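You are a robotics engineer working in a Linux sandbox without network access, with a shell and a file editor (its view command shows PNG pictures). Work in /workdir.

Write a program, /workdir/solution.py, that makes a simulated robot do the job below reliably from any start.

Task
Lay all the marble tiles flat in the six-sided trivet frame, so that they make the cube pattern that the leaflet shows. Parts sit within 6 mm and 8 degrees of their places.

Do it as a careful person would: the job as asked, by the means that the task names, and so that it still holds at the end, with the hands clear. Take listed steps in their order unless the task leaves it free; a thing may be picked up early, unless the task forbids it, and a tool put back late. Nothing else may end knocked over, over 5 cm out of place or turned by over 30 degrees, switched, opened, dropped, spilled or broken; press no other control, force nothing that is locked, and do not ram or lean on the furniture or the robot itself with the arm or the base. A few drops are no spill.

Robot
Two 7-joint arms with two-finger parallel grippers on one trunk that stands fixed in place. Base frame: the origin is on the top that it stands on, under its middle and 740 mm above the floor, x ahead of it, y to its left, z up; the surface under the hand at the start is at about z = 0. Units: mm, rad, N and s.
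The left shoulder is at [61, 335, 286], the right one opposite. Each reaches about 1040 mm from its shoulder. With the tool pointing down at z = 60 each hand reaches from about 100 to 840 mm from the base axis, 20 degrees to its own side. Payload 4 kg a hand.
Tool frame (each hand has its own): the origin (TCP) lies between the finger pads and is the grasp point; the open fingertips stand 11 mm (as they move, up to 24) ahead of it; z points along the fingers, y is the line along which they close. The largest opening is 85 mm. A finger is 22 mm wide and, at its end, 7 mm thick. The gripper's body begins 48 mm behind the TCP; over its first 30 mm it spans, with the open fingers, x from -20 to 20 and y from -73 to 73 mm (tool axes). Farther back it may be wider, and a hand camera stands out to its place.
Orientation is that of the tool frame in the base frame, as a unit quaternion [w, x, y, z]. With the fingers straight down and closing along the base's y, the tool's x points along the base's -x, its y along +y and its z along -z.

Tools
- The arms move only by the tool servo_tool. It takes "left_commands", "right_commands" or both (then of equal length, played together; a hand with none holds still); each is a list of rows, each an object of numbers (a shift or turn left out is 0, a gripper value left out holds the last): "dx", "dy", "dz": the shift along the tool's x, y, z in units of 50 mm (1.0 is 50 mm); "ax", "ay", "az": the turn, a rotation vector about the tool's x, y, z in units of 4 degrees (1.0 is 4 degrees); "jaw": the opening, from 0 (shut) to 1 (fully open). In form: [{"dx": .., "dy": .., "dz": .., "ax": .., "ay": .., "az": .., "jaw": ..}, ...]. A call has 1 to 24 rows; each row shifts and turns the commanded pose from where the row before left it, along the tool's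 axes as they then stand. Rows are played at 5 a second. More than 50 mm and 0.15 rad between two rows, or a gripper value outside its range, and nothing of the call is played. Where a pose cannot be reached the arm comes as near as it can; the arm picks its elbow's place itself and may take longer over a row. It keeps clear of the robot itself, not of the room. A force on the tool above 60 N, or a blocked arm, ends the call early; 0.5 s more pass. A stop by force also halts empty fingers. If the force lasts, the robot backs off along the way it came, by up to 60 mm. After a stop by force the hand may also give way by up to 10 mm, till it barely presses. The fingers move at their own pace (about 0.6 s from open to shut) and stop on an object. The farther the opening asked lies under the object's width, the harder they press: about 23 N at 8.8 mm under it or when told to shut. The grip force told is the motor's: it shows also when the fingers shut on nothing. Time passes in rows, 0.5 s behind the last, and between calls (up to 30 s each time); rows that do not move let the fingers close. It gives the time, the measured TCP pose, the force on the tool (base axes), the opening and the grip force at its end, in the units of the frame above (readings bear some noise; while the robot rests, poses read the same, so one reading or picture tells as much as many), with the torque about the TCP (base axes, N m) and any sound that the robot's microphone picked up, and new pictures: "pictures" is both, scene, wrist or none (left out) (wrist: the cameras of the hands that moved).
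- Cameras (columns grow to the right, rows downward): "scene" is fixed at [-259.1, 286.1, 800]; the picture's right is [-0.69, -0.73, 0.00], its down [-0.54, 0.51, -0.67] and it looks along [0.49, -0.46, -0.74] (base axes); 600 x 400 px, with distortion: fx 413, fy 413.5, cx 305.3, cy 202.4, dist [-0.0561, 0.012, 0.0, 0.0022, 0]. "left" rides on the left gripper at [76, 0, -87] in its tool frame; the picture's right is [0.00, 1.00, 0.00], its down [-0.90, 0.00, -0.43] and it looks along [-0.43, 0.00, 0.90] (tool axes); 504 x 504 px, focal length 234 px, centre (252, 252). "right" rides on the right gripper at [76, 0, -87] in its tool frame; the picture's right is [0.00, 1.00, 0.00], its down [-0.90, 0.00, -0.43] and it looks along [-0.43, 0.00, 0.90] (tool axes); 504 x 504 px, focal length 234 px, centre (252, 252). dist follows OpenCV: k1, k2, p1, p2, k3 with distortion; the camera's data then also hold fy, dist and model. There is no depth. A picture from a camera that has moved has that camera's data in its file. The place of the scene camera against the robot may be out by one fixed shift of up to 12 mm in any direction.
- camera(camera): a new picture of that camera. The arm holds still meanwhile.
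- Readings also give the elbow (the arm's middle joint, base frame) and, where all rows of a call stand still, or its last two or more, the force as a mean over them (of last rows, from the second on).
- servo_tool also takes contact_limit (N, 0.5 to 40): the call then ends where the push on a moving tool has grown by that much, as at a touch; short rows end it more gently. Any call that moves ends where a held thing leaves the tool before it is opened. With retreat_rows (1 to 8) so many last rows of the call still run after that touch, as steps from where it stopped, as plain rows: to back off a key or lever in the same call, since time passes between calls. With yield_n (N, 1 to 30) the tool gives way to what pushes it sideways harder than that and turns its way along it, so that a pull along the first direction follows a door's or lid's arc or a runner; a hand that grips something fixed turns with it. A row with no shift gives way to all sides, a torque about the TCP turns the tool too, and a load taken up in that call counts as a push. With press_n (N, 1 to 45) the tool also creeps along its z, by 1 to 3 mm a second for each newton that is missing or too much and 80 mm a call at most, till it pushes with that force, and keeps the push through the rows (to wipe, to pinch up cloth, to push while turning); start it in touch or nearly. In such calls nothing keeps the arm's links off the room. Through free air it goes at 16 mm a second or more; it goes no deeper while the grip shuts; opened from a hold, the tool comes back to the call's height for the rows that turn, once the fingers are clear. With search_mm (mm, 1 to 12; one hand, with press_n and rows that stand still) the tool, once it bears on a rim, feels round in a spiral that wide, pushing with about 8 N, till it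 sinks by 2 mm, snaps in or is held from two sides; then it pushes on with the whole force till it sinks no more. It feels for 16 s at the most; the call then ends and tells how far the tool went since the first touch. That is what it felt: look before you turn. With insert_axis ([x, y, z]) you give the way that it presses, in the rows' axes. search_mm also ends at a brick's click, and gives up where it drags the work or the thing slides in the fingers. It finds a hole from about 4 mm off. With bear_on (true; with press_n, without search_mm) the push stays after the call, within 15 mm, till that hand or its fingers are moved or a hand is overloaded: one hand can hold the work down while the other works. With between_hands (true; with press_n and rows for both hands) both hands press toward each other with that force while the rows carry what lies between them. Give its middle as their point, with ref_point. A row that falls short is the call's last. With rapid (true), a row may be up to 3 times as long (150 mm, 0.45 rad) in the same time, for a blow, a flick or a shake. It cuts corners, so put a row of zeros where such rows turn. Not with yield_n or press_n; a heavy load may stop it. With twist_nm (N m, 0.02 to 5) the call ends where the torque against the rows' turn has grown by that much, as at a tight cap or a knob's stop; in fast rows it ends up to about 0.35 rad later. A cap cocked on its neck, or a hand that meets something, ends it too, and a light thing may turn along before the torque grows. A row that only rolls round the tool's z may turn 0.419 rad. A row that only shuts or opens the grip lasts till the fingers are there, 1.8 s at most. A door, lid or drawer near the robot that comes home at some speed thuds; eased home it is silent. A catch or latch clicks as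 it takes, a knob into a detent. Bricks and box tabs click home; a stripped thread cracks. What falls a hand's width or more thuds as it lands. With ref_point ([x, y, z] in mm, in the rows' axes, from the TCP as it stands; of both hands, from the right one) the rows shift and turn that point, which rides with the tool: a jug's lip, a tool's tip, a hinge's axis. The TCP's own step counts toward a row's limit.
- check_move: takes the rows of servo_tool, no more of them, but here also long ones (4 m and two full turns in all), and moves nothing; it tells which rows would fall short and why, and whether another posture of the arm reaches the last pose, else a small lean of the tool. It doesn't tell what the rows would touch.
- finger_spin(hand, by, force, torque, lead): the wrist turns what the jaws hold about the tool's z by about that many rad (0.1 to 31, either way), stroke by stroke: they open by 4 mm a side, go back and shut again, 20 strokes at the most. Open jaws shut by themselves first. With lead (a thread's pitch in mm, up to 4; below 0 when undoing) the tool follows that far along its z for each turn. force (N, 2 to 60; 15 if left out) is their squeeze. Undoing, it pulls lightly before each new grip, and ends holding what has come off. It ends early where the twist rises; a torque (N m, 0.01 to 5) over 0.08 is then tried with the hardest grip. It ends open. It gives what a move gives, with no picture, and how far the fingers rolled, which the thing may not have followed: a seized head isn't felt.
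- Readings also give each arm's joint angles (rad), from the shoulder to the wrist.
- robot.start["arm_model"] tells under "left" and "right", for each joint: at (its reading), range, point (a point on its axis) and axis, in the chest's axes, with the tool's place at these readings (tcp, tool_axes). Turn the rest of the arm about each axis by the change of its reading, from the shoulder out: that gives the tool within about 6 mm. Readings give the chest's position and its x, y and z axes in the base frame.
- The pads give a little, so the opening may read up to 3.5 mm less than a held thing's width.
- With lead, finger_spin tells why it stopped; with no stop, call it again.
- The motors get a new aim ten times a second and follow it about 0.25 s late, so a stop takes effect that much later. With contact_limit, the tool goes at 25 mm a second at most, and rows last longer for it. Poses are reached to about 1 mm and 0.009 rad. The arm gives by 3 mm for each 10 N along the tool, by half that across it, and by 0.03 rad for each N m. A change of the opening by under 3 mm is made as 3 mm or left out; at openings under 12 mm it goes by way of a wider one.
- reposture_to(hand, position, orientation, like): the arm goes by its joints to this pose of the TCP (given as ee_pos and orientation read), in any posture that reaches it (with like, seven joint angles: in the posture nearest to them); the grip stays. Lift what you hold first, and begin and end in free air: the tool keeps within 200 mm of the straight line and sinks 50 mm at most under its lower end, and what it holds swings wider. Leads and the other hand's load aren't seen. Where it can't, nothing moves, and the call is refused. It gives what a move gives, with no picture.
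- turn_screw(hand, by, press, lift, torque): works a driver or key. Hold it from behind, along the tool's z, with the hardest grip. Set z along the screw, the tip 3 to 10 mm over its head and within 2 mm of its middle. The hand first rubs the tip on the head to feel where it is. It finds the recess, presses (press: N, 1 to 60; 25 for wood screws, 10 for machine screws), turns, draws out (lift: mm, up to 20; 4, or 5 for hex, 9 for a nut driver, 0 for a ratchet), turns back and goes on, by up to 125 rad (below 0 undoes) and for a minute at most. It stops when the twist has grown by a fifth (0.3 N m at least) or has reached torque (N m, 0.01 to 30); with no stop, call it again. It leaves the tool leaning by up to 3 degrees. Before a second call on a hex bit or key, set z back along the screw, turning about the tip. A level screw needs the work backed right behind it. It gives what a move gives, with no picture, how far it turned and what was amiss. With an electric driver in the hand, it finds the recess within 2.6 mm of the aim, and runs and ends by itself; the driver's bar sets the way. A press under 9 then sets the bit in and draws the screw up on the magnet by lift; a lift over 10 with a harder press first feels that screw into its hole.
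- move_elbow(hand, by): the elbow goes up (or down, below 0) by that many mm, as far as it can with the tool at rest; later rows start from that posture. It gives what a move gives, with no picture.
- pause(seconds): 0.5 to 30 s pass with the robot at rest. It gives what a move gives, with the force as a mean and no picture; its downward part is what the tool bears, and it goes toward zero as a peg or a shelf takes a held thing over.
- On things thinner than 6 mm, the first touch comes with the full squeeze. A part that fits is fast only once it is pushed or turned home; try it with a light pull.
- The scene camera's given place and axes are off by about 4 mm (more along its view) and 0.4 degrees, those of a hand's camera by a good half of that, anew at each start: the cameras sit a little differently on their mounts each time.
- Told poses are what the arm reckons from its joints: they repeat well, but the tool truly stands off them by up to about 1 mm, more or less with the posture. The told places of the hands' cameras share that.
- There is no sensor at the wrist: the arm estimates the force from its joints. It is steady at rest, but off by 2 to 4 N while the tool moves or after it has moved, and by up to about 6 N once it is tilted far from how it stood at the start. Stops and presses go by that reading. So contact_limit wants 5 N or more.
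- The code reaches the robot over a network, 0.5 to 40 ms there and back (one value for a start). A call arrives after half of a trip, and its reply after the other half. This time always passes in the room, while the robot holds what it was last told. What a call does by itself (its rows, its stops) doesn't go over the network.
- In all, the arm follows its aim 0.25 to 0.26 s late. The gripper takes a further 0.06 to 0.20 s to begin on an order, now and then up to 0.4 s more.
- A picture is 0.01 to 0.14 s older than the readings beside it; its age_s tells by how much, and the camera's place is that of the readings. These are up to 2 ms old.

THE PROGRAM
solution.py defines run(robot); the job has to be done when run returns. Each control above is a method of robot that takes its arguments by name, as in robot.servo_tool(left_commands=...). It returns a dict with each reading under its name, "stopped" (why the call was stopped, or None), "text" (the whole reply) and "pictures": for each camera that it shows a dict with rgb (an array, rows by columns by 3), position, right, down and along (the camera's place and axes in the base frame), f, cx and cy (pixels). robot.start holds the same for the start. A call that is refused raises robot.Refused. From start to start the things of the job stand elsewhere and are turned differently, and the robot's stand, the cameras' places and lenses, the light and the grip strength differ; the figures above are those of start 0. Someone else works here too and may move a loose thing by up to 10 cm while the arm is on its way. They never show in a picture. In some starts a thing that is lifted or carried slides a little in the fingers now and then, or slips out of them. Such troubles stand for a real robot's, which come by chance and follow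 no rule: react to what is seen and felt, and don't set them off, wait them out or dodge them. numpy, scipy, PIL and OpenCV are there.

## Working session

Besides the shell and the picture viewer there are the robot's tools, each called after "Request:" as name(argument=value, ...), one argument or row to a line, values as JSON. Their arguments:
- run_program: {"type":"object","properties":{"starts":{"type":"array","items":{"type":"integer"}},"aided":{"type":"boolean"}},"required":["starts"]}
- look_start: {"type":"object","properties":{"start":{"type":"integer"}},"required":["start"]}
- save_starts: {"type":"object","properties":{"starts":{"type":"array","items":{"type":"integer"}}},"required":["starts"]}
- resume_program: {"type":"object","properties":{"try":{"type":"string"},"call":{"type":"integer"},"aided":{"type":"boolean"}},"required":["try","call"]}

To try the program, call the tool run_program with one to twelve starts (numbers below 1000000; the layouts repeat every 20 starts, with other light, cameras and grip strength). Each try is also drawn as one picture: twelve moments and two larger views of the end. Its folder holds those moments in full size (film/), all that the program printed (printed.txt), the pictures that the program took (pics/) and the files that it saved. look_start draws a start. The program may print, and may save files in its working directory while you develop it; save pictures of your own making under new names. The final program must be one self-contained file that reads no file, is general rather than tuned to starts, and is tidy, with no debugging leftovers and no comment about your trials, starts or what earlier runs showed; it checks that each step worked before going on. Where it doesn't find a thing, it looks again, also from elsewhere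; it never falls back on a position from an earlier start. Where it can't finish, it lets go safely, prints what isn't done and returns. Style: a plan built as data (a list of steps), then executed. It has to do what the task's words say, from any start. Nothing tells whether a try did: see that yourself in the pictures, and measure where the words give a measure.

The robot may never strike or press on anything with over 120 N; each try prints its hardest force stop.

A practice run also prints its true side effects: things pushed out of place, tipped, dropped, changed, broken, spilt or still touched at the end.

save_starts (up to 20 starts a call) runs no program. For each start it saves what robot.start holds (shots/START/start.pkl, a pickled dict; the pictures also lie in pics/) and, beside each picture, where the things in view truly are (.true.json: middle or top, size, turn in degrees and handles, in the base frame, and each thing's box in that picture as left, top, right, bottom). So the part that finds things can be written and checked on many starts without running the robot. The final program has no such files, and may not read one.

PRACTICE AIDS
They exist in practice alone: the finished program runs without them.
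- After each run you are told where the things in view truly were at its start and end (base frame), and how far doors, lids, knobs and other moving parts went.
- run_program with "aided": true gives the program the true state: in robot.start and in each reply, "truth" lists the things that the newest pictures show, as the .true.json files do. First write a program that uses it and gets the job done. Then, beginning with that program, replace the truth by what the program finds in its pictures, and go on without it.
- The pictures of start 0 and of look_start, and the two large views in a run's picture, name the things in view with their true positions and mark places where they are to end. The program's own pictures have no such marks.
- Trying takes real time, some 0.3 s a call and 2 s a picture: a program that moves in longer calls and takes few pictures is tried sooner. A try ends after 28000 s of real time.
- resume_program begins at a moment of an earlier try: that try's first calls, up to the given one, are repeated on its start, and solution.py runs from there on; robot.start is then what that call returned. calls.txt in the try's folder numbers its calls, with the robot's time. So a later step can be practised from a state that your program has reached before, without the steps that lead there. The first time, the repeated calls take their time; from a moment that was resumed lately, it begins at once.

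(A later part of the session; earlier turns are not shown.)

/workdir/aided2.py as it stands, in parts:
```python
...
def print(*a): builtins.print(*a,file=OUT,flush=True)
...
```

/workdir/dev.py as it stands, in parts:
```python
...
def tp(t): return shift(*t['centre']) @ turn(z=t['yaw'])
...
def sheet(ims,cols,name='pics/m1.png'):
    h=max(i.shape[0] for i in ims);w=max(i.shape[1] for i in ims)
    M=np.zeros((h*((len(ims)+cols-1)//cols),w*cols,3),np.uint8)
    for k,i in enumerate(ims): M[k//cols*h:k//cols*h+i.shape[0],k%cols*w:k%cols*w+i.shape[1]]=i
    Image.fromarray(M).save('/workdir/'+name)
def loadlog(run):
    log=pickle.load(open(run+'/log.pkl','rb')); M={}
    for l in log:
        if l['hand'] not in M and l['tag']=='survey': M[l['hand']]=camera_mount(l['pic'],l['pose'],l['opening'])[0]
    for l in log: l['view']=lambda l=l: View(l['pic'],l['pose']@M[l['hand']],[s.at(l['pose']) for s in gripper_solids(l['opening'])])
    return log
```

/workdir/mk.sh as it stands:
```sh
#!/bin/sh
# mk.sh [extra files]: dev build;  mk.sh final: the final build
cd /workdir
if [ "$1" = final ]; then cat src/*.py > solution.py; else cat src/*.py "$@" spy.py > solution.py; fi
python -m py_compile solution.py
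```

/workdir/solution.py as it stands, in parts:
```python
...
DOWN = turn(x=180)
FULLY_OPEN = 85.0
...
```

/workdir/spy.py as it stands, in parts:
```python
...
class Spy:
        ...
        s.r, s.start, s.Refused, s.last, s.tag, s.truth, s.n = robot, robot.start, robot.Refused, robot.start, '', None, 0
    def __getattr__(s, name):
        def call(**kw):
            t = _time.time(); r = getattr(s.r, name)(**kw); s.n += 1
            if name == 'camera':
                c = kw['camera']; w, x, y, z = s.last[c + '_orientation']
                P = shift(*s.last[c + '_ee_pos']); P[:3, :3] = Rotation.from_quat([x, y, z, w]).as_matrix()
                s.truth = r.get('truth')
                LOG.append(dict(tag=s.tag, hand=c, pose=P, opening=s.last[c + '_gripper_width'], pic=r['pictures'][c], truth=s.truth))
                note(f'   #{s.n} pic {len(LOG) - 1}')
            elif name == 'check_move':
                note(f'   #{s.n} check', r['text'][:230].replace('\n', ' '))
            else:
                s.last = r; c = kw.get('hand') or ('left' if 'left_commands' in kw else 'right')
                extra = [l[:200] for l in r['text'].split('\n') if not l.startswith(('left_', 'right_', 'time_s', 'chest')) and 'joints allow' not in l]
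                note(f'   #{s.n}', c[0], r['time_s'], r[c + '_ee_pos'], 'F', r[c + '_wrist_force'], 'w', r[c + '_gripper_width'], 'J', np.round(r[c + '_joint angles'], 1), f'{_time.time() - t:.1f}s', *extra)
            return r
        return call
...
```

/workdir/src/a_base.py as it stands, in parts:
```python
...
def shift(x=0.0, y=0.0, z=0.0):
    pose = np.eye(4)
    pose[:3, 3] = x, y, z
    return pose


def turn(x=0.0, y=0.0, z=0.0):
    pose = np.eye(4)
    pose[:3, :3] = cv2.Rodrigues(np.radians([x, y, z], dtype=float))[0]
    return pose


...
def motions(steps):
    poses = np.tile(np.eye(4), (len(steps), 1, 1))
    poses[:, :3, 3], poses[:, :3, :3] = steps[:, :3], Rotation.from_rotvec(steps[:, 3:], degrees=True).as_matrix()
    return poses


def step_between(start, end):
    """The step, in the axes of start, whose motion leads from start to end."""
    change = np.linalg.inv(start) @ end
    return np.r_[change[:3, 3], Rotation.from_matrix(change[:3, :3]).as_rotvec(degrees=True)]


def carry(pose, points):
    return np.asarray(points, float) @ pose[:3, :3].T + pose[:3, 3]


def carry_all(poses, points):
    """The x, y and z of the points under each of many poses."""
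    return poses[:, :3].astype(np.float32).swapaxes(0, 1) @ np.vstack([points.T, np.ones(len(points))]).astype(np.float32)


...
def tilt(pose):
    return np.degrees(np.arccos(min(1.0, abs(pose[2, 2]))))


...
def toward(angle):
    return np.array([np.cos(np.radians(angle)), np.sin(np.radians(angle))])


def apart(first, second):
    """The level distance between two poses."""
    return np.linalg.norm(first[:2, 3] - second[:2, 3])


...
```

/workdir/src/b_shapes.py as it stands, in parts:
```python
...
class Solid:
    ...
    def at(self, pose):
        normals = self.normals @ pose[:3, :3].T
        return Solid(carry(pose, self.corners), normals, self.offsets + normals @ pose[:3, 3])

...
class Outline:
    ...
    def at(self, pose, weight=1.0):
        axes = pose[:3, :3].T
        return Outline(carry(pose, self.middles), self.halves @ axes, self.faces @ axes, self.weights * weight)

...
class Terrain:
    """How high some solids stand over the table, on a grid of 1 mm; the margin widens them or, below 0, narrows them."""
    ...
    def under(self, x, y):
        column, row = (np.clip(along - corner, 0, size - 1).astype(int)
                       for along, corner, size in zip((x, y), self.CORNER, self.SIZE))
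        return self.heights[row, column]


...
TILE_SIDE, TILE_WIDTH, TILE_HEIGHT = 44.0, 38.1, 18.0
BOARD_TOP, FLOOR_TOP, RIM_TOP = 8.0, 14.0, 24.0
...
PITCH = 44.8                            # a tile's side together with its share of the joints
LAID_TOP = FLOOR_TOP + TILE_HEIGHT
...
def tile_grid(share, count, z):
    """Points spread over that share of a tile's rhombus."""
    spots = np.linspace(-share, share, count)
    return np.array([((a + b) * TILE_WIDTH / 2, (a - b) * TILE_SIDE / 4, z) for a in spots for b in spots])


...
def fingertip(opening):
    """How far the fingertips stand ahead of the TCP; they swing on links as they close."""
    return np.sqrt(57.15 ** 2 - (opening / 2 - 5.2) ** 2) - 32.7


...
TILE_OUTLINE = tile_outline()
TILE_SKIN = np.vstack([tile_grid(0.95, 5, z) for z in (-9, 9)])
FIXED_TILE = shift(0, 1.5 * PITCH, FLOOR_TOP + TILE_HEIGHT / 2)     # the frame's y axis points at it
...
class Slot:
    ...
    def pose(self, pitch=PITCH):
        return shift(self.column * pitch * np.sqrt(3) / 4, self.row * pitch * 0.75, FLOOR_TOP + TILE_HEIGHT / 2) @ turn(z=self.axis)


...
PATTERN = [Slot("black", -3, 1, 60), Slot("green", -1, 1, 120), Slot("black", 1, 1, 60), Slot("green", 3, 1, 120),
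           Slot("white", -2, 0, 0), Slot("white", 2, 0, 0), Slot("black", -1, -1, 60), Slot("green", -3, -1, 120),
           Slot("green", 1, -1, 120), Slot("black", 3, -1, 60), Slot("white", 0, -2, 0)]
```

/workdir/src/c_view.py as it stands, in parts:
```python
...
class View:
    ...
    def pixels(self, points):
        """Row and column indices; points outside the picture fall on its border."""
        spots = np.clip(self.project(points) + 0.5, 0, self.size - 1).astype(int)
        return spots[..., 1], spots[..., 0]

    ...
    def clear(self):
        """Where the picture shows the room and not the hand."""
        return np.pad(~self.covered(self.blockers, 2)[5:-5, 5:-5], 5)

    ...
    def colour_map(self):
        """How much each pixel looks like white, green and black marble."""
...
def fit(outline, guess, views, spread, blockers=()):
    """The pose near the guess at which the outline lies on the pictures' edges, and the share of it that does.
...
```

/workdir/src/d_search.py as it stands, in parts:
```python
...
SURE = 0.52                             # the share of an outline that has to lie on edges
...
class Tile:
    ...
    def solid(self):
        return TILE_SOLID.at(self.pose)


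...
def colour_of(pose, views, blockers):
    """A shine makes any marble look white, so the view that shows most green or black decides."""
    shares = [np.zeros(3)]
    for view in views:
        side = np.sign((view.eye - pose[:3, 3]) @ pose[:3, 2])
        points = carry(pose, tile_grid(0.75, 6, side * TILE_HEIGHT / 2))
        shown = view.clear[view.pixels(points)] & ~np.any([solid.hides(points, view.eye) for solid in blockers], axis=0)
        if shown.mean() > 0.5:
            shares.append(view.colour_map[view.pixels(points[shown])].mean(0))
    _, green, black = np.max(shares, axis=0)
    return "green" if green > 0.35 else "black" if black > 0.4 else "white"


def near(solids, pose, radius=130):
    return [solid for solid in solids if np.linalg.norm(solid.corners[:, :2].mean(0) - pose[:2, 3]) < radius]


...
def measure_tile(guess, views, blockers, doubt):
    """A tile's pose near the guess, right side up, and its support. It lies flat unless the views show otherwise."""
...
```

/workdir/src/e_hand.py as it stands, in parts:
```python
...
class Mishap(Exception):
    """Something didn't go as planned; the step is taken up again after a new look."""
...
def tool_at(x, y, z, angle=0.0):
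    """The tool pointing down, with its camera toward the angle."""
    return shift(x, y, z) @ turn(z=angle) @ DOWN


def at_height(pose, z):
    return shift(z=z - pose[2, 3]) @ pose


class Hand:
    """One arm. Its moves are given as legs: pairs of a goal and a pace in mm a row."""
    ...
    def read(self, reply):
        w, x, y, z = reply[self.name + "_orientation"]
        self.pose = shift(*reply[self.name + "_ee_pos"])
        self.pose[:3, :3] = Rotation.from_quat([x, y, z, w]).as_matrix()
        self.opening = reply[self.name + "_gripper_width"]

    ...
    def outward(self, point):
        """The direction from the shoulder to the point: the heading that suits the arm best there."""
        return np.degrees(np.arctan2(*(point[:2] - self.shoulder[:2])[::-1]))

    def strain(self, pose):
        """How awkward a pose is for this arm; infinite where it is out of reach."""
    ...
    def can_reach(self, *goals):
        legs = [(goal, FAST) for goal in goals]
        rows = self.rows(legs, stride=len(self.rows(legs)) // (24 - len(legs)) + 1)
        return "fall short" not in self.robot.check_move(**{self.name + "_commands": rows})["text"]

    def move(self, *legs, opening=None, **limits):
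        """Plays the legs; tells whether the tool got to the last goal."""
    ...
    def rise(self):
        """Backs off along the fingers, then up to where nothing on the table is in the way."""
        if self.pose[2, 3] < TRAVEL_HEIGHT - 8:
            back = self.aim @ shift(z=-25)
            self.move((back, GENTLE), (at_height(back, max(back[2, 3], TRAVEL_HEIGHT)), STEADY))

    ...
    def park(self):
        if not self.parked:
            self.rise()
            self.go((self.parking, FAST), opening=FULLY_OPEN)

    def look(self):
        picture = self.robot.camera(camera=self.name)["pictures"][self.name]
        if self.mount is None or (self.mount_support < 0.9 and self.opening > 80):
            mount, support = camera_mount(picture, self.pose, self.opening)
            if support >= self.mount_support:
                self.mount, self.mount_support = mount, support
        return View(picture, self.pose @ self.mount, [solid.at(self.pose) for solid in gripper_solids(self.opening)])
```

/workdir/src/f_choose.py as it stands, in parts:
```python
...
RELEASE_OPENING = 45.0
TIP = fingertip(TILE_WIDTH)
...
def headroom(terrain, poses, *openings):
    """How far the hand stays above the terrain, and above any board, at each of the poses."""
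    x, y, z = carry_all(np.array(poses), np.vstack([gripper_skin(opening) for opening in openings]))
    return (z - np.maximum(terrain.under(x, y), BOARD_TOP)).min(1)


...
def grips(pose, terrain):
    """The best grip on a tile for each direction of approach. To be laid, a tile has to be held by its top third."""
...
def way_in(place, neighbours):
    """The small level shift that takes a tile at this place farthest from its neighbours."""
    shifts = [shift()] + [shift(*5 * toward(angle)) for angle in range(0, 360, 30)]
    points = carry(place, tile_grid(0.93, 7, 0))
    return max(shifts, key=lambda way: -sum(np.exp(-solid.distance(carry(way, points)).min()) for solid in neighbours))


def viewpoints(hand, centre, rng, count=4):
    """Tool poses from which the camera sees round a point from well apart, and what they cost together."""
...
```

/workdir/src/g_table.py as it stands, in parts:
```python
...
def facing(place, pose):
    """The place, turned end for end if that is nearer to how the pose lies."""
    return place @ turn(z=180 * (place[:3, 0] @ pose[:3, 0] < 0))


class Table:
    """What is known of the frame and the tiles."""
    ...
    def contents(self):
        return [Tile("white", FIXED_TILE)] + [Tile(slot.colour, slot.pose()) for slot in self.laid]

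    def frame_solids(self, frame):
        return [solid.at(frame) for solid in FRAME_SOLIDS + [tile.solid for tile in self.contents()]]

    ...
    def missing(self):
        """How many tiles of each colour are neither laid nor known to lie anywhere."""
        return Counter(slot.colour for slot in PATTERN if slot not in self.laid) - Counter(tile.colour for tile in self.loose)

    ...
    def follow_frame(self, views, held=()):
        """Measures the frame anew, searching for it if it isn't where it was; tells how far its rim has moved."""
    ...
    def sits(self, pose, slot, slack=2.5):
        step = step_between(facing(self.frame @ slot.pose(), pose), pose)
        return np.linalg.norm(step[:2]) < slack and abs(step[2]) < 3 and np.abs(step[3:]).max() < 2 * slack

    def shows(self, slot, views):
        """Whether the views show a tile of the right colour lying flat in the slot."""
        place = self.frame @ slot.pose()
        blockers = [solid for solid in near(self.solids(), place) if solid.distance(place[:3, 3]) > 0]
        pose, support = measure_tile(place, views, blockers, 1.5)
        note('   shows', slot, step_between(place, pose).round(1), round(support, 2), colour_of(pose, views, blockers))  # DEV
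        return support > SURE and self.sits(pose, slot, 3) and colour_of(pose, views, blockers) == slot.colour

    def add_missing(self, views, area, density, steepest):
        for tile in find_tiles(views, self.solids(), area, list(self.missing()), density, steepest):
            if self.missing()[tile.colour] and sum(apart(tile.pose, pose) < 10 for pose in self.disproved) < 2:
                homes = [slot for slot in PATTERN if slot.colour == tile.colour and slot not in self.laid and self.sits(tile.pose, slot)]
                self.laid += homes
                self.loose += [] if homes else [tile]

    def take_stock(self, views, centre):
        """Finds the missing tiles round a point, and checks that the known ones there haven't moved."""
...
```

```bash
cd /workdir && cat > t9.py <<'E'
exec(open('dev.py').read())
def note(*a): pass
from collections import defaultdict
R=defaultdict(list); ims=[]
for run in sorted(glob.glob('runs/00[567]_start*')):
    if run.endswith('005_start14'): continue
    log=loadlog(run); n=0
    for l in log:
        if l['tag'] not in ('after','end'): continue
        v=l['view'](); tr=l['truth']; fr=[t for t in tr if 'frame' in t['name']]
        if not fr: continue
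        F=shift(z=-16)@tp(fr[0]); T=Table(); T.frame=F
        tiles=[t for t in tr if 'marble' in t['name']]; n+=1
        if n==6 and len(ims)<6: ims.append(v.image.astype(np.uint8)[:420])
        def st(P):
            px=v.pixels(carry(P,tile_grid(.6,7,9)))
            if v.clear[px].mean()<.9: return None
            g=v.image[...,1]; hp=abs(cv2.GaussianBlur(g,(0,0),1)-cv2.GaussianBlur(g,(0,0),3))
            return v.colour_map[px][:,0].mean(),np.median(g[px]),np.median(hp[px])/np.median(g[px])*100
        fx=st(F@FIXED_TILE)
        for s in PATTERN:
            if s.colour!='white': continue
            a=st(F@s.pose())
            if a is None or fx is None: continue
            R['full' if any(T.sits(tp(t),s) for t in tiles) else 'empty'].append([a[0],a[1]/fx[1],a[1]/np.percentile(v.image[...,1][v.clear],55),a[2]])
for k,v in R.items(): print(k,len(v)); print(np.percentile(np.array(v,float),[0,3,16,50,84,97,100],axis=0).T.round(2))
sheet(ims,3)
E
python t9.py
```

```text
empty 113
[[ 0.    0.    0.    0.01  0.19  0.78  1.  ]
 [ 0.28  0.31  0.42  0.58  0.88  1.01  1.06]
 [ 0.41  0.47  0.61  0.83  1.    1.2   1.45]
 [ 0.2   0.32  0.48  0.76  3.6  14.18 19.48]]
full 84
[[0.   0.12 0.46 0.89 1.   1.   1.  ]
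 [0.57 0.73 0.85 0.99 1.24 1.46 1.48]
 [0.81 0.89 1.1  1.27 1.46 1.58 1.89]
 [0.13 0.33 1.13 1.47 1.76 2.13 2.71]]
```

View /workdir/pics/m1.png

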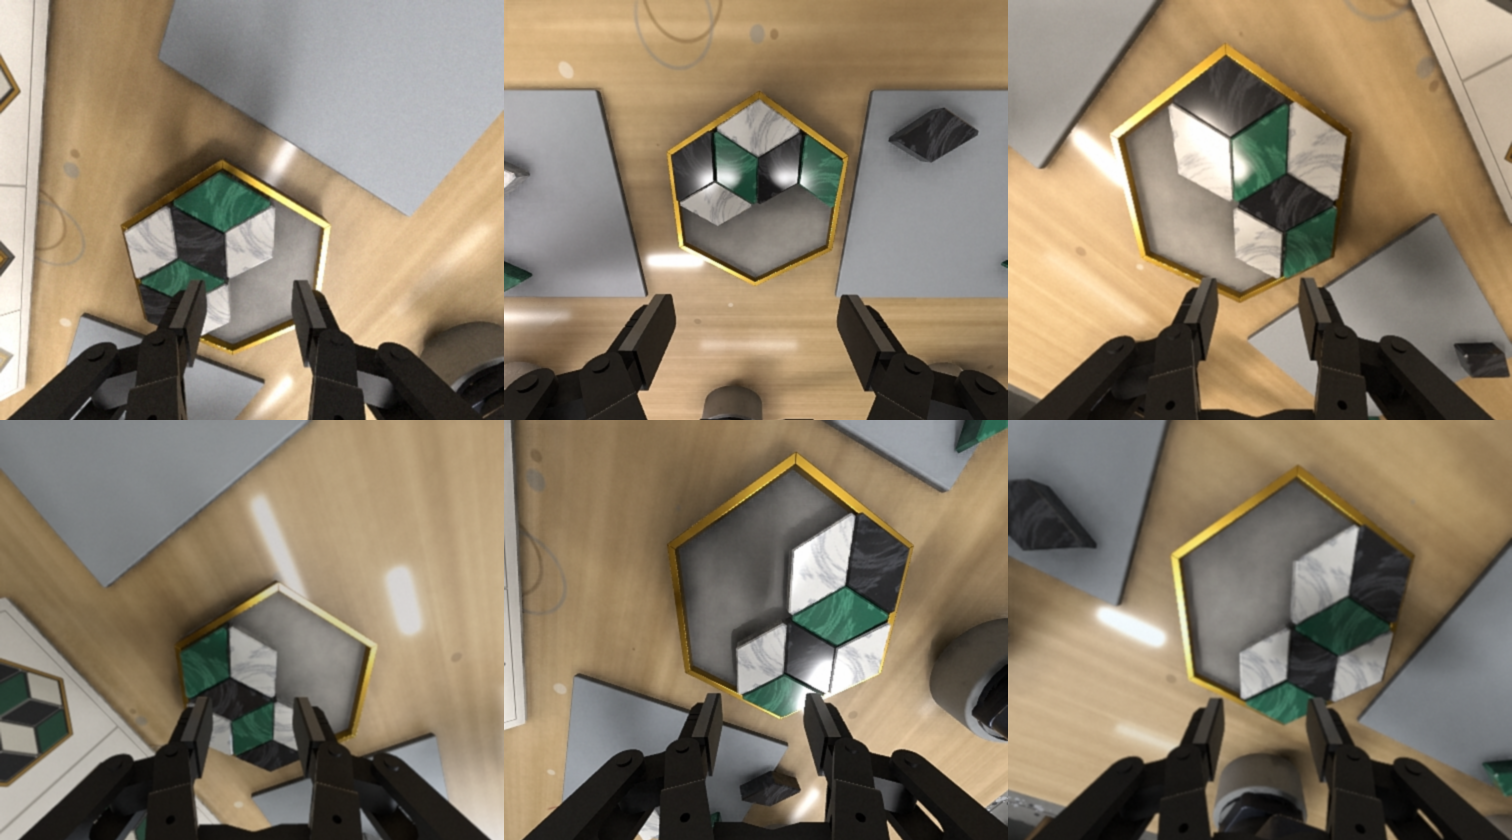

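```bash
cd /workdir && python - <<'E'
s=open('src/d_search.py').read()
s=s.replace('''    _, green, black = np.max(shares, axis=0)
    return "green" if green > 0.35 else "black" if black > 0.4 else "white"
''','''    white, green, black = np.max(shares, axis=0)
    return "green" if green > 0.35 else "black" if black > 0.5 else "white" if white > 0.15 else None
''')
open('src/d_search.py','w').write(s)
E
cat > src/h_job.py <<'E'


# ---------------------------------------------------------------- working

class Worker:
    """Does the steps of the plan, with one hand at a time."""

    def __init__(self, robot):
        self.hands = [Hand(robot, name) for name in ("left", "right")]
        self.hand = self.hands[0]
        self.table = Table()
        self.rng = np.random.default_rng(0)
        self.held = None                # the tile in the hand, with its pose in the tool's axes
        self.unclear = None             # a spot that has to be looked at before the work goes on
        self.overview, self.failed_poses, self.inspected = [], [], False

    def use(self, hand):
        for other in self.hands:
            if other is not hand:
                other.park()
        self.hand = hand
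        return hand

    # Looking

    def survey(self):
        """Looks over the whole table, from a little elsewhere each time, for the frame and the tiles."""
        views = []
        for hand in self.hands:
            self.hand = hand
            hand.rise()
            for x, y, z in ((300, 330, 300), (335, 120, 280), (205, 130, 260), (215, 400, 280)):
                hand.move((tool_at(*[x, y * hand.side] + self.rng.uniform(-15, 15, 2), z), FAST), opening=FULLY_OPEN)
                views.append(hand.look())
            hand.park()
        table, self.overview, self.unclear = self.table, views, None
        table.loose = []
        table.follow_frame(views)
        for density, steepest in ((0.5, 20), (1.5, 60)):
            if table.missing():
                table.add_missing(views, WHOLE_TABLE, density, steepest)
        note('survey', [(t.colour, t.pose[:3, 3].round().tolist()) for t in table.loose], table.missing())  # DEV

    def views_of(self, centre):
        choices = [(*viewpoints(hand, centre, self.rng), hand) for hand in self.hands]
        _, poses, hand = min(choices, key=lambda choice: choice[0] + 3 * (choice[2] is not self.hand))
        self.use(hand).rise()
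        views = []
        for pose in poses:
            hand.move((pose, FAST), opening=FULLY_OPEN)
            views.append(hand.look())
        return views

    def look_around(self, centre):
        note('look around', centre.round())  # DEV
        views = self.views_of(centre)
        self.unclear = None
        if apart(self.table.frame, shift(*centre)) < 150:
            try:
                self.table.follow_frame(views)
            except Mishap:
                return self.survey()
        self.table.take_stock(views, centre)
        note('stock', len(self.table.laid), [(t.colour, t.pose[:3, 3].round().tolist()) for t in self.table.loose if apart(t.pose, shift(*centre)) < 150], self.table.missing())  # DEV

    def catch_up(self):
        """After a mishap: gets the hand free, and finds out where everything is now."""
        if self.held:
            self.put_down()
        if self.unclear is not None:
            centre = self.unclear
            self.look_around(centre)
            if self.table.missing():
                self.look_around(centre)
        if self.table.missing():
            self.survey()

    # Choosing

    def reluctance(self, pose):
        """A cost for trying again what has already failed."""
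        steps = [step_between(pose, failed) for failed in self.failed_poses]
        return 2.0 * sum(np.linalg.norm(step[:3]) < 15 and np.linalg.norm(step[3:]) < 20 for step in steps)

    def first_reachable(self, options):
        """The cheapest option, given as (cost, hand, tool poses, result), whose poses the arm can go through."""
        options = [list(option) for option in options if np.isfinite(option[0])]
        for _ in range(min(len(options), 20)):
            _, hand, poses, result = options.pop(int(np.argmin([option[0] for option in options])))
            self.use(hand)
            if hand.can_reach(*poses):
                return result
            for option in options:
                option[0] += 0.7 * (option[1] is hand) * sum(
                    np.linalg.norm(step_between(*pair)) < 20 for pair in zip(option[2], poses)) / len(poses) * 2
        return None

    def choose_grip(self, tiles, slot):
        """A tile and a grip on it; with a slot, only such as let the same hand lay it there, and how."""
        options, beside_slot = [], Terrain(self.table.frame_solids(self.table.frame), 2)
        for tile in tiles:
            for grip in grips(tile.pose, Terrain(self.table.solids(but=tile), 1)):
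                pick = tile.pose @ grip.tool
                ends = [(0.0, [], None)] if slot is None else []
                for way in (turn(), turn(z=180)) if slot and grip.fit_to_lay else ():
                    lay = self.table.frame @ slot.pose() @ way @ grip.tool
                    fall = max(0.0, -headroom(beside_slot, [lay], RELEASE_OPENING)[0])
                    ends.append((fall / 12 + apart(pick, lay) / 300, [shift(z=26) @ lay, lay], way))
                for hand, (cost, poses, way) in itertools.product(self.hands, ends):
                    cost += grip.cost + self.reluctance(pick) + 0.5 * (hand is not self.hand)
                    cost += sum(hand.strain(pose) for pose in [pick] + poses[1:])
                    options.append((cost, hand, [above(pick), pick, shift(z=30) @ pick] + poses, (tile, grip, way)))
        return self.first_reachable(options)

    def free_spots(self):
        """Even places on the table or a board with room for a tile and the fingers, each with a cost."""
        terrain = Terrain(self.table.solids(), 55)
        ring = np.array([(*radius * toward(angle), 4) for radius in (15, 30, 42) for angle in range(0, 360, 20)])
        for x, y in itertools.product(range(190, 341, 25), range(-450, 451, 25)):
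            pixels = [(view, view.pixels(ring + (x, y, 0))) for view in self.overview]
            unevenness = [np.ptp(view.image[where], axis=0).max() for view, where in pixels if view.clear[where].all()]
            if unevenness and not terrain.under(x, y):
                yield np.median(unevenness) / 10 + abs(y) / 150, shift(x, y)

    # Handling

    def pick(self, tile, grip):
        """Takes a tile, looking at it from above and again when the fingers stand round it."""
        hand, table = self.hand, self.table
        note('PICK', tile.colour, tile.pose[:3, 3].round(1), 'tilt', round(tilt(tile.pose)), hand.name, 'cost', round(grip.cost, 1), 'open', grip.opening, 'lean', round(tilt(grip.tool)), grip.fit_to_lay)  # DEV
        self.unclear = tile.pose[:2, 3]
        blockers, planned = near(table.solids(but=tile), tile.pose), tile.pose
        hand.go((above(planned @ grip.tool), FAST), opening=grip.opening)
        views = [hand.look()]
        self.confirm(tile, views, blockers, 3)
        goal = facing(tile.pose, planned) @ grip.tool
        self.failed_poses.append(goal)
        hand.go((goal @ shift(z=-20), STEADY))
        hand.go((goal, SLOW), contact_limit=8)
        self.confirm(tile, [hand.look()], blockers, 1.5)
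        hand.move(opening=0)
        if abs(hand.opening - TILE_WIDTH) > 2.5:
            hand.move(opening=max(grip.opening, min(hand.opening + 5, FULLY_OPEN)))
            raise Mishap("the fingers didn't close on two sides of the tile")
        along, _, down, _, pitch, _ = step_between(hand.pose @ shift(z=TIP), tile.pose @ grip.tool @ shift(z=TIP))
        self.held = Tile(tile.colour, shift(along, 0, down + TIP) @ turn(y=pitch) @ shift(z=-TIP) @ np.linalg.inv(grip.tool))
        self.failed_poses.pop()
        table.loose.remove(tile)

    def confirm(self, tile, views, blockers, doubt):
        pose, support = measure_tile(tile.pose, views, blockers, doubt)
        colour = colour_of(pose, views, blockers)
        note('   confirm', step_between(tile.pose, pose).round(1), round(support, 2), colour)  # DEV
        if support < SURE - 0.07 or colour not in (tile.colour, "white", None):
            self.table.loose.remove(tile)
            self.table.disproved.append(tile.pose)
            raise Mishap(f"the {tile.colour} tile isn't where it was seen")
        tile.pose = pose

    def bring(self, *legs, **limits):
        """Moves with a tile in the hand; tells whether the tool arrived."""
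        arrived = self.hand.move(*legs, **limits)
        self.unclear = (self.hand.pose @ self.held.pose)[:2, 3]
        if self.hand.opening < TILE_WIDTH - 6:
            self.held = None
            raise Mishap("the tile slipped out of the fingers")
        return arrived

    def carry_over(self, goal):
        """Carries the tile to above a tool pose, no higher than it takes to clear everything."""
        hand = self.hand
        clear = 8 + max(solid.top for solid in self.table.solids())
        start, end = (shift(z=clear - self.held.solid.at(pose).corners[:, 2].min()) @ pose for pose in (hand.aim, goal))
        start = at_height(start, max(start[2, 3], end[2, 3], hand.aim[2, 3]))
        if not self.bring((start, GENTLE), (end, STEADY)):
            raise Mishap("the way with the tile is blocked")

    def check_held(self, view):
        """Follows the tile if it has slid in the fingers; tells how far it has."""
        pads = self.hand.pose @ shift(z=TIP)
        in_pads = shift(z=-TIP) @ self.held.pose
        (_, still), (pose, slid) = (fit(TILE_OUTLINE.at(in_pads), pads, [view], spread)
                                    for spread in ((0.3, 0.4, 0.3, 0.3, 0.3, 0.4), (4, 0.4, 1, 0.3, 4, 0.4)))
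        along, _, down, _, pitch, _ = step_between(pads, pose)
        note('   held', round(still, 2), round(slid, 2), np.round([along, down, pitch], 1))  # DEV
        if slid < still + 0.08:
            return 0.0
        self.held.pose = shift(along, 0, down + TIP) @ turn(y=pitch) @ in_pads
        return np.linalg.norm([along, down, pitch / 2])

    def check_aim(self):
        """Measures the held tile and the frame in one picture; tells by how much they have moved."""
        view = self.hand.look()
        slid = self.check_held(view)
        return slid + self.table.follow_frame([view], [self.held.solid.at(self.hand.pose)])

    def way_into(self, slot, way):
        """The legs into a slot: down beside the neighbours, up against them, down inside the rim, and a hair back.

        They end where the fingertips stand just above the neighbours, or the tile just above the floor.
        """
        frame, tool = self.table.frame, way @ np.linalg.inv(self.held.pose)
        snug, place = (frame @ slot.pose(pitch) for pitch in (TILE_SIDE, PITCH))
        aside = way_in(snug, [tile.solid.at(frame) for tile in self.table.contents()]) @ snug
        last = max(1.0, 1.2 - headroom(Terrain(self.table.frame_solids(frame), 2), [place @ tool], RELEASE_OPENING, TILE_WIDTH)[0])
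        over_rim = max(last, RIM_TOP - FLOOR_TOP + 4)
        return [(shift(z=height) @ pose @ tool, pace) for pose, height, pace in (
            (aside, over_rim, SLOW), (snug, over_rim, CREEP), (snug, max(last, 7), SLOW), (place, last, CREEP))]

    def insert(self, slot, way):
        hand, table = self.hand, self.table
        for attempt in range(5):
            self.carry_over(self.way_into(slot, way)[0][0])
            if self.check_aim() > 6:
                continue
            legs = self.way_into(slot, way)
            stray = shift(*self.rng.normal(size=2) * min(attempt, 2) * 0.4)
            self.bring((at_height(legs[0][0], hand.aim[2, 3]), SLOW), *[(stray @ pose, pace) for pose, pace in legs], contact_limit=10)
            down = hand.pose[2, 3] < legs[-1][0][2, 3] + 2
            if down and self.check_aim() < 4:
                break
        else:
            raise Mishap("the tile doesn't go into its slot")
        self.let_go()
        views = [hand.look()]
        table.follow_frame(views)
        if not table.shows(slot, views):
            raise Mishap("the tile doesn't lie flat in its slot")
        table.laid.append(slot)
        self.unclear = None

    def let_go(self):
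        self.hand.move(opening=RELEASE_OPENING)
        self.held = None
        self.hand.rise()

    def put_down(self):
        """Sets the held tile down on a free spot, as flat as the hand can lean."""
        hand, options = self.hand, []
        up = self.held.pose[:3, 2] * -np.sign(self.held.pose[2, 2])
        lean = np.clip(np.degrees(np.arctan2(up[0], -up[2])), -40, 40)
        for (cost, spot), angle in itertools.product(self.free_spots(), (0, 40, -40, 80, -80)):
            pose = tool_at(0, 0, 0, hand.outward(spot[:2, 3]) + angle) @ turn(y=lean)
            corners = self.held.solid.at(pose).corners
            pose = spot @ shift(*-corners[:, :2].mean(0), -corners[:, 2].min()) @ pose
            options.append((cost + hand.strain(pose) + apart(pose, hand.pose) / 300
                            + min(other.strain(tool_at(*spot[:2, 3], 40, other.outward(spot[:2, 3]))) for other in self.hands),
                            hand, [shift(z=30) @ hand.aim, shift(z=40) @ pose, pose], pose))
        goal = self.first_reachable(options)
        if goal is None:
            raise Mishap("there is no free spot to set the tile down")
        note('PUT DOWN', goal[:3, 3].round(), round(lean))  # DEV
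        self.carry_over(goal)
        self.bring((shift(z=BOARD_TOP + 3) @ goal, SLOW), (goal, CREEP), contact_limit=6)
        tile = Tile(self.held.colour, hand.pose @ self.held.pose)
        self.let_go()
        if tilt(tile.pose) < 5:
            self.table.loose.append(tile)
            self.unclear = None

    def push(self, tile, goals):
        """Pushes a tile that lies flat toward the first of the goals that it can, with the side of the shut fingers."""
        solids, options = self.table.solids(but=tile), []
        wide, narrow = Terrain(solids, 1), Terrain(solids, -3)
        for rank, goal in enumerate(goals):
            step = step_between(tile.pose, goal)
            x, y, z = carry_all(tile.pose @ motions(np.linspace(0, step, 6)), TILE_SKIN)
            if (narrow.under(x, y) - z).max() > 4:
                continue
            for across, along, way in itertools.product((30, -30, 150, -150), (0, 8, -8), (0, 180)):
                middle = -TILE_SIDE / 4 * np.sign(np.sin(np.radians(2 * across)))
                finger = (turn(z=across) @ shift(middle + along, -TILE_WIDTH / 2 - 6.7, 3 + fingertip(0)) @ turn(z=way) @ DOWN)
                forward = toward(across + 90)
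                square = forward @ step[:2] / (np.linalg.norm(step[:2]) + 1e-6)
                start, end = tile.pose @ shift(*-3.5 * forward) @ finger, goal @ finger
                if square > 0.45 and headroom(wide, [start, end], 0).min() > 1:
                    options += [(3 * rank - 3 * square + abs(along) / 8 + hand.strain(start) + self.reluctance(start),
                                 hand, [above(start), start, end], (start, tile.pose @ finger, end)) for hand in self.hands]
        poses = self.first_reachable(options)
        if poses is None:
            return False
        hand, self.unclear = self.hand, tile.pose[:2, 3]
        note('PUSH', tile.pose[:3, 3].round(1), step_between(poses[1], poses[2]).round(1))  # DEV
        self.failed_poses.append(poses[0])
        self.table.loose.remove(tile)
        hand.go((above(poses[0]), FAST), (poses[0] @ shift(z=-20), STEADY), opening=0)
        hand.go((poses[0], SLOW), contact_limit=8)
        hand.move((poses[1], CREEP), (poses[2], CREEP), contact_limit=8)
        hand.move((shift(*(poses[0] - poses[1])[:3, 3] / 2) @ hand.aim, SLOW))
        hand.rise()
        return True

    # The steps

    def fill(self, slot):
        """One go at a slot: lays a tile there, or does what has to be done first."""
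        self.catch_up()
        table, self.inspected = self.table, False
        if slot in table.laid:
            return
        note('FILL', slot)  # DEV
        self.hand.rise()
        strays = table.strays()[:1]
        tiles = strays or [tile for tile in table.loose if tile.colour == slot.colour]
        if not tiles:
            raise Mishap(f"no {slot.colour} tile is seen")
        on_floor = strays and tilt(tiles[0].pose) < 5 and tiles[0].pose[2, 3] < LAID_TOP - 5
        homes = [facing(table.frame @ other.pose(), tiles[0].pose) for other in PATTERN
                 if other.colour == tiles[0].colour and other not in table.laid and table.sits(tiles[0].pose, other, 18)]
        if on_floor and self.push(tiles[0], homes):
            return
        choice = tiles[0].colour == slot.colour and self.choose_grip(tiles, slot)
        if choice:
            self.pick(*choice[:2])
            return self.insert(slot, choice[2])
        choice = self.choose_grip(tiles, None)
        if choice:
            self.pick(*choice[:2])
            return self.put_down()
        if not self.push(tiles[0], [shift(*18 * toward(angle)) @ tiles[0].pose for angle in self.rng.permutation(range(0, 360, 15))]):
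            self.unclear = tiles[0].pose[:2, 3]
            raise Mishap(f"no {tiles[0].colour} tile can be gripped")

    def inspect(self):
        self.look_around(self.table.frame[:2, 3])
        self.inspected = True

    def withdraw(self):
        if self.held:
            self.put_down()
        for hand in self.hands:
            hand.park()


# ---------------------------------------------------------------- the plan

@dataclass
class Step:
    name: str
    act: Callable
    done: Callable
    tries: int


def make_plan(worker):
    table = worker.table
    return [
        *(Step(f"bring the {hand.name} arm into its working posture", partial(hand.stand_ready, worker.rng),
               lambda hand=hand: hand.ready, 3) for hand in worker.hands),
        Step("find the frame and the tiles", worker.survey, lambda: table.frame is not None, 3),
        *(Step(f"lay tile {number} ({slot.colour})", partial(worker.fill, slot),
               lambda slot=slot: slot in table.laid, 10) for number, slot in enumerate(PATTERN, 1)),
        Step("inspect the pattern", worker.inspect, lambda: worker.inspected, 4),
        Step("take the hands away", worker.withdraw, lambda: all(hand.parked for hand in worker.hands), 3),
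    ]


def run(robot):
    plan = make_plan(Worker(robot))
    while step := next((step for step in plan if step.tries and not step.done()), None):
        step.tries -= 1
        try:
            step.act()
        except (Mishap, robot.Refused) as trouble:
            print(f"{step.name}: {trouble}")
            note('MISHAP', step.name, trouble)  # DEV
    undone = [step.name for step in plan if not step.done()]
    print("Not done: " + "; ".join(undone) if undone else "All tiles lie in the frame in the cube pattern.")
E
cat >> src/f_choose.py <<'E'


def above(pose):
    """Where the hand waits and looks before it goes down to a pose."""
    return shift(z=40) @ pose @ shift(z=-20)
E
python - <<'E'
s=open('/workdir/spy.py').read()
s=s.replace("""                note(f'   #{s.n} pic {len(LOG) - 1}')
""","""                odd = [(t['name'][:5], t['centre'], t['yaw'], t['tilt']) for t in s.truth or [] if ('marble' in t['name'] or 'frame' in t['name'])]
                new = [o for o in odd if not any(o[0] == k[0] and np.abs(np.subtract(o[1], k[1])).max() < 1.5 for k in s.known)]; s.known += new
                note(f'   #{s.n} pic {len(LOG) - 1}', *new[:3])
""").replace("""    def __getattr__""","""        s.known = []
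    def __getattr__""")
open('/workdir/spy.py','w').write(s)
E
./mk.sh
```

```text
(no output)
```

Request:
run_program(
  starts=[0,1,3,8],
  aided=true,
)

```text
start 0: the program ran to its end; ended at 316 s after 225 calls; force stops 0; side effects: none; picture: runs/009_start0/film.png
truly, at the start (base frame, mm): trivet frame middle [260.0, -60.0, 16.0], turned -94.0 degrees; white marble tile middle [244.0, 216.0, 17.0], turned -85.0 degrees; white marble tile middle [244.0, 106.0, 17.0], turned -86.0 degrees; white marble tile middle [319.0, 106.0, 17.0], turned -90.0 degrees; green marble tile middle [165.0, 246.0, 17.0], turned -84.0 degrees; green marble tile middle [184.0, -416.0, 17.0], turned -131.0 degrees; green marble tile middle [164.0, -333.0, 17.0], turned 10.0 degrees; green marble tile middle [333.0, 237.0, 17.0], turned 43.0 degrees; black marble tile middle [286.0, -403.0, 17.0], turned -16.0 degrees; black marble tile middle [155.0, 124.0, 17.0], turned -14.0 degrees; black marble tile middle [141.0, -218.0, 17.0], turned -56.0 degrees; black marble tile middle [320.0, -250.0, 17.0], turned -86.0 degrees; trivet leaflet middle [527.0, -88.0, 133.0], turned -79.0 degrees; second tile board middle [245.0, -305.0, 4.0], turned -90.0 degrees; first tile board middle [244.0, 161.0, 4.0], turned -90.0 degrees
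truly, at the end (base frame, mm): trivet frame middle [260.0, -60.0, 16.0], turned -94.0 degrees; white marble tile middle [194.0, -56.0, 23.0], turned -95.0 degrees; white marble tile middle [264.0, -22.0, 23.0], turned -94.0 degrees; white marble tile middle [258.0, -99.0, 23.0], turned -94.0 degrees; green marble tile middle [289.0, -121.0, 23.0], turned -154.0 degrees; green marble tile middle [230.0, 0.0, 23.0], turned -154.0 degrees; green marble tile middle [227.0, -77.0, 23.0], turned 26.0 degrees; green marble tile middle [295.0, -44.0, 23.0], turned 26.0 degrees; black marble tile middle [222.0, -116.0, 23.0], turned -35.0 degrees; black marble tile middle [298.0, -5.0, 23.0], turned -34.0 degrees; black marble tile middle [229.0, -39.0, 23.0], turned -34.0 degrees; black marble tile middle [293.0, -82.0, 23.0], turned -34.0 degrees; second tile board middle [245.0, -305.0, 4.0], turned -90.0 degrees
lay tile 3 (black): the tile slipped out of the fingers
lay tile 10 (black): the tile slipped out of the fingers
All tiles lie in the frame in the cube pattern.

start 1: the program ran to its end; ended at 253 s after 188 calls; force stops 0; side effects: none; picture: runs/009_start1/film.png
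truly, at the start (base frame, mm): trivet frame middle [295.0, 25.0, 16.0], turned -91.0 degrees; white marble tile middle [295.0, 320.0, 17.0], turned -86.0 degrees; white marble tile middle [295.0, 210.0, 17.0], turned -86.0 degrees; white marble tile middle [356.0, 201.0, 17.0], turned -89.0 degrees; green marble tile middle [220.0, 320.0, 17.0], turned -93.0 degrees; green marble tile middle [268.0, -180.0, 17.0], turned 76.0 degrees; green marble tile middle [185.0, -292.0, 17.0], turned -164.0 degrees; green marble tile middle [393.0, 308.0, 17.0], turned -173.0 degrees; black marble tile middle [290.0, -303.0, 17.0], turned 75.0 degrees; black marble tile middle [186.0, 187.0, 17.0], turned 13.0 degrees; black marble tile middle [351.0, -166.0, 17.0], turned -42.0 degrees; black marble tile middle [385.0, -253.0, 17.0], turned -11.0 degrees; trivet leaflet middle [558.0, 108.0, 133.0], turned -86.0 degrees; first tile board middle [295.0, 265.0, 4.0], turned -90.0 degrees; second tile board middle [295.0, -205.0, 4.0], turned -90.0 degrees
truly, at the end (base frame, mm): trivet frame middle [295.0, 25.0, 16.0], turned -91.0 degrees; white marble tile middle [229.0, 26.0, 23.0], turned -92.0 degrees; white marble tile middle [296.0, 65.0, 23.0], turned -91.0 degrees; white marble tile middle [295.0, -14.0, 23.0], turned -91.0 degrees; green marble tile middle [261.0, 84.0, 23.0], turned -151.0 degrees; green marble tile middle [329.0, 44.0, 23.0], turned 29.0 degrees; green marble tile middle [263.0, 6.0, 23.0], turned -152.0 degrees; green marble tile middle [328.0, -33.0, 23.0], turned -151.0 degrees; black marble tile middle [260.0, -32.0, 23.0], turned 148.0 degrees; black marble tile middle [329.0, 83.0, 23.0], turned -31.0 degrees; black marble tile middle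 [327.0, 7.0, 23.0], turned -31.0 degrees; black marble tile middle [263.0, 46.0, 23.0], turned -31.0 degrees; first tile board middle [295.0, 265.0, 4.0], turned -90.0 degrees; second tile board middle [295.0, -205.0, 4.0], turned -90.0 degrees
All tiles lie in the frame in the cube pattern.

start 3: the program ran to its end; ended at 509 s after 681 calls; force stops 0; side effects: none; picture: runs/009_start3/film.png
truly, at the start (base frame, mm): trivet frame middle [201.0, 24.0, 16.0], turned 83.0 degrees; white marble tile middle [245.0, 320.0, 17.0], turned -85.0 degrees; white marble tile middle [245.0, 210.0, 17.0], turned -86.0 degrees; white marble tile middle [320.0, 210.0, 17.0], turned -90.0 degrees; green marble tile middle [170.0, 320.0, 17.0], turned -93.0 degrees; green marble tile middle [137.0, -144.0, 17.0], turned -102.0 degrees; green marble tile middle [338.0, 359.0, 17.0], turned -20.0 degrees; black marble tile middle [266.0, -282.0, 17.0], turned 77.0 degrees; black marble tile middle [129.0, 211.0, 17.0], turned -162.0 degrees; black marble tile middle [245.0, -150.0, 17.0], turned -83.0 degrees; black marble tile middle [164.0, -232.0, 17.0], turned 172.0 degrees; trivet leaflet middle [503.0, 26.0, 133.0], turned -88.0 degrees; second tile board middle [245.0, -205.0, 4.0], turned -90.0 degrees; first tile board middle [245.0, 265.0, 4.0], turned -90.0 degrees
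truly, at the end (base frame, mm): trivet frame middle [201.0, 24.0, 16.0], turned 83.0 degrees; white marble tile middle [245.0, 320.0, 17.0], turned -85.0 degrees; white marble tile middle [207.0, 61.0, 23.0], turned -97.0 degrees; white marble tile middle [196.0, -14.0, 23.0], turned -98.0 degrees; green marble tile middle [238.0, 39.0, 23.0], turned 23.0 degrees; green marble tile middle [227.0, -39.0, 23.0], turned -159.0 degrees; green marble tile middle [175.0, 85.0, 23.0], turned 24.0 degrees; green marble tile middle [165.0, 9.0, 23.0], turned 22.0 degrees; black marble tile middle [232.0, 0.0, 23.0], turned 143.0 degrees; black marble tile middle [120.0, 203.0, 15.0], turned -173.0 degrees; black marble tile middle [159.0, -29.0, 23.0], turned -38.0 degrees; black marble tile middle [171.0, 46.0, 23.0], turned 142.0 degrees; first tile board middle [245.0, 265.0, 4.0], turned -90.0 degrees; second tile board middle [245.0, -205.0, 4.0], turned -90.0 degrees
lay tile 2 (green): the tile slipped out of the fingers
lay tile 5 (white): the tile slipped out of the fingers
lay tile 6 (white): the right hand didn't get where it was sent
lay tile 10 (black): the way with the tile is blocked
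lay tile 10 (black): there is no free spot to set the tile down
lay tile 10 (black): there is no free spot to set the tile down
lay tile 10 (black): there is no free spot to set the tile down
lay tile 10 (black): there is no free spot to set the tile down
lay tile 10 (black): there is no free spot to set the tile down
lay tile 10 (black): there is no free spot to set the tile down
lay tile 10 (black): there is no free spot to set the tile down
lay tile 10 (black): there is no free spot to set the tile down
lay tile 10 (black): there is no free spot to set the tile down
lay tile 11 (white): there is no free spot to set the tile down
lay tile 11 (white): there is no free spot to set the tile down
lay tile 11 (white): there is no free spot to set the tile down
lay tile 11 (white): there is no free spot to set the tile down
lay tile 11 (white): there is no free spot to set the tile down
lay tile 11 (white): there is no free spot to set the tile down
lay tile 11 (white): there is no free spot to set the tile down
lay tile 11 (white): there is no free spot to set the tile down
lay tile 11 (white): there is no free spot to set the tile down
lay tile 11 (white): there is no free spot to set the tile down
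lay tile 7 (black): no black tile can be gripped
lay tile 7 (black): no black tile can be gripped
lay tile 7 (black): no black tile can be gripped
lay tile 7 (black): no black tile can be gripped
lay tile 7 (black): no black tile can be gripped
lay tile 7 (black): no black tile can be gripped
lay tile 7 (black): no black tile can be gripped
lay tile 7 (black): no black tile can be gripped
lay tile 7 (black): no black tile can be gripped
Not done: lay tile 7 (black); lay tile 10 (black); lay tile 11 (white)

start 8: the program ran to its end; ended at 378 s after 259 calls; force stops 0; side effects: none; picture: runs/009_start8/film.png
truly, at the start (base frame, mm): trivet frame middle [245.0, 42.0, 16.0], turned 96.0 degrees; white marble tile middle [295.0, 320.0, 17.0], turned -86.0 degrees; white marble tile middle [295.0, 210.0, 17.0], turned -86.0 degrees; white marble tile middle [370.0, 210.0, 17.0], turned -90.0 degrees; green marble tile middle [220.0, 320.0, 17.0], turned -93.0 degrees; green marble tile middle [199.0, -146.0, 17.0], turned -86.0 degrees; green marble tile middle [204.0, -239.0, 17.0], turned 16.0 degrees; green marble tile middle [391.0, 314.0, 17.0], turned 49.0 degrees; black marble tile middle [287.0, -246.0, 17.0], turned -83.0 degrees; black marble tile middle [220.0, 210.0, 17.0], turned -89.0 degrees; black marble tile middle [344.0, -116.0, 17.0], turned 69.0 degrees; black marble tile middle [364.0, -240.0, 17.0], turned 38.0 degrees; first tile board middle [295.0, 265.0, 4.0], turned -90.0 degrees; trivet leaflet middle [603.0, 119.0, 133.0], turned -84.0 degrees; second tile board middle [280.0, -192.0, 4.0], turned -83.0 degrees
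truly, at the end (base frame, mm): trivet frame middle [245.0, 42.0, 16.0], turned 96.0 degrees; white marble tile middle [312.0, 49.0, 23.0], turned -83.0 degrees; white marble tile middle [249.0, 4.0, 23.0], turned -84.0 degrees; white marble tile middle [241.0, 81.0, 23.0], turned -84.0 degrees; green marble tile middle [276.0, 64.0, 23.0], turned -144.0 degrees; green marble tile middle [214.0, 19.0, 23.0], turned -144.0 degrees; green marble tile middle [285.0, -12.0, 23.0], turned 36.0 degrees; green marble tile middle [205.0, 97.0, 23.0], turned 35.0 degrees; black marble tile middle [280.0, 26.0, 23.0], turned -24.0 degrees; black marble tile middle [211.0, 58.0, 23.0], turned -24.0 degrees; black marble tile middle [218.0, -19.0, 23.0], turned 156.0 degrees; black marble tile middle [273.0, 104.0, 23.0], turned 157.0 degrees; first tile board middle [295.0, 265.0, 4.0], turned -90.0 degrees
lay tile 2 (green): the right hand didn't get where it was sent
lay tile 3 (black): the right hand didn't get where it was sent
lay tile 3 (black): the tile doesn't lie flat in its slot
lay tile 6 (white): the tile slipped out of the fingers
lay tile 8 (green): the tile slipped out of the fingers
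lay tile 8 (green): the tile slipped out of the fingers
All tiles lie in the frame in the cube pattern.
```

```bash
cd /workdir; f=runs/009_start3/log.txt; grep -B6 -m3 MISHAP $f | tail -7 | cut -c1-330; echo ....; n=$(grep -n "is blocked" $f | head -1 | cut -d: -f1); sed -n "$((n-18)),$((n+2))p" $f | cut -c1-330; echo; f=runs/009_start8/log.txt; grep -B5 -m3 MISHAP $f | cut -c1-300
```

```text
   #130 check every row is in reach
PICK white [245.5 210.1  17.2] tilt 0 right cost 0.1 open 54.0 lean 0 True
   #131 r 213.9 [246.4, 209.0, 101.6] F [-0.3, 0.8, -0.9] w 54.1 J [ 1.2  0.8 -0.1  1.3  0.1  1.  -0.2] 5.2s
   #132 pic 45
   confirm [ 0.3  1.2 -0.1  0.   0.   0.9] 0.81 None
   #133 r 215.6 [245.3, 209.2, 60.3] F [-0.3, 0.5, -0.2] w 54.1 J [ 1.2  0.9 -0.1  1.4  0.1  0.9 -0.2] 1.8s
MISHAP lay tile 6 (white) the right hand didn't get where it was sent
....
   frame support 0.75
   #204 r 302.1 [239.9, 43.7, 56.4] F [-0.4, -0.5, -1.1] w 45.1 J [ 0.6  0.9 -0.7  1.7  0.6  1.  -0.7] 1.5s
   #205 r 303.5 [242.9, 47.7, 109.6] F [0.3, 0.8, -0.8] w 45.1 J [ 0.6  0.8 -0.8  1.7  0.5  1.1 -0.6] 1.4s
   #206 pic 69 ('green', [238.0, 39.0, 23.0], 23.0, 0)
   frame support 0.76
   shows Slot(colour='green', column=1, row=-1, axis=120) [ 0.7 -0.8  0.1  0.  -0.   1.3] 0.75 green
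FILL Slot(colour='black', column=3, row=-1, axis=60)
   #207 check every row is in reach
PICK black [128.4 211.8  15.1] tilt 14 right cost 0.3 open 54.0 lean 0 True
   #208 r 306.4 [117.4, 213.4, 98.5] F [-0.7, -0.6, -1.2] w 54.1 J [ 1.5  0.8 -0.3  1.4  0.5  1.  -2.1] 2.2s
   #209 pic 70
   confirm [-1.2 -0.9  2.  -3.5  0.1  1. ] 0.91 black
   #210 r 307.5 [114.9, 214.3, 60.0] F [0.3, -0.7, -1.5] w 54.1 J [ 1.5  0.9 -0.3  1.4  0.5  1.1 -2.2] 1.0s
   #211 r 309.4 [120.2, 212.9, 43.5] F [-0.7, -0.4, -0.6] w 54.1 J [ 1.5  0.9 -0.1  1.4  0.4  1.  -2.1] 2.2s
   #212 pic 71
   confirm [ 1.5  0.5  0.2 -0.4 -0.8 -0.3] 0.82 black
   #213 r 311.1 [120.1, 213.0, 43.6] F [-0.9, -0.4, -0.4] w 38.1 J [ 1.5  0.9 -0.1  1.4  0.4  1.  -2.1] 2.0s
   #214 r 312.3 [119.8, 212.6, 64.1] F [-0.3, -0.2, -1.7] w 38.1 J [ 1.5  0.9 -0.1  1.4  0.4  1.  -2.1] 1.7s right hand out of reach, approached as far as the arm can: row 3 (row 3: the arm would meet the other arm; short by 10.0 mm and 0.0 rad)
MISHAP lay tile 10 (black) the way with the tile is blocked
   #215 check right hand would fall short: row 1 (row 1: the arm would meet the other arm; short by 30.0 mm and 0.0 rad; another posture of the arm reaches the last pose)
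   #216 check right hand would fall short: row 1 (row 1: the arm would meet the other arm; short by 30.0 mm and 0.0 rad; another posture of the arm reaches the last pose)

   #36 pic 12
   frame support 0.83
   shows Slot(colour='black', column=-3, row=1, axis=60) [ 0.1  0.5  0.  -0.   0.   1.2] 0.77 black
FILL Slot(colour='green', column=-1, row=1, axis=120)
   #37 r 80.3 [250.4, -539.8, 302.6] F [0.6, 0.2, 0.7] w 85.1 J [ 0.  -0.1  0.8  1.9  0.1  1.3  0.8] 4.5s
MISHAP lay tile 2 (green) the right hand didn't get where it was sent
--
FILL Slot(colour='black', column=1, row=1, axis=60)
   #52 l 103.5 [249.2, 541.6, 298.4] F [1.2, 1.1, -0.3] w 85.1 J [-0.6 -0.   0.2  1.9  0.   1.3  0.8] 4.5s
   #53 check every row is in reach
PICK black [220.1 209.7  16.8] tilt 0 right cost 0.1 open 54.0 lean 0 True
   #54 r 108.0 [222.6, 208.4, 95.7] F [0.8, 0.3, -0.4] w 54.0 J [ 1.1  0.8 -0.3  1.3  0.3  1.  -0.4] 4.8s
MISHAP lay tile 3 (black) the right hand didn't get where it was sent
--
   #75 r 132.6 [210.9, 58.5, 56.2] F [0.8, 0.6, 1.3] w 45.2 J [ 0.8  0.7 -0.6  1.9  0.6  0.7  0.5] 1.5s
   #76 r 134.0 [210.7, 58.2, 110.5] F [0.4, 0.8, 0.5] w 45.2 J [ 0.7  0.6 -0.7  1.9  0.5  0.8  0.5] 1.1s
   #77 pic 26 ('black', [211.0, 58.0, 23.0], -24.0, 0)
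   frame support 0.84
   shows Slot(colour='black', column=1, row=1, axis=60) [ 0.8 -0.2  4.9 -0.7  3.   0.7] 0.83 black
MISHAP lay tile 3 (black) the tile doesn't lie flat in its slot
```

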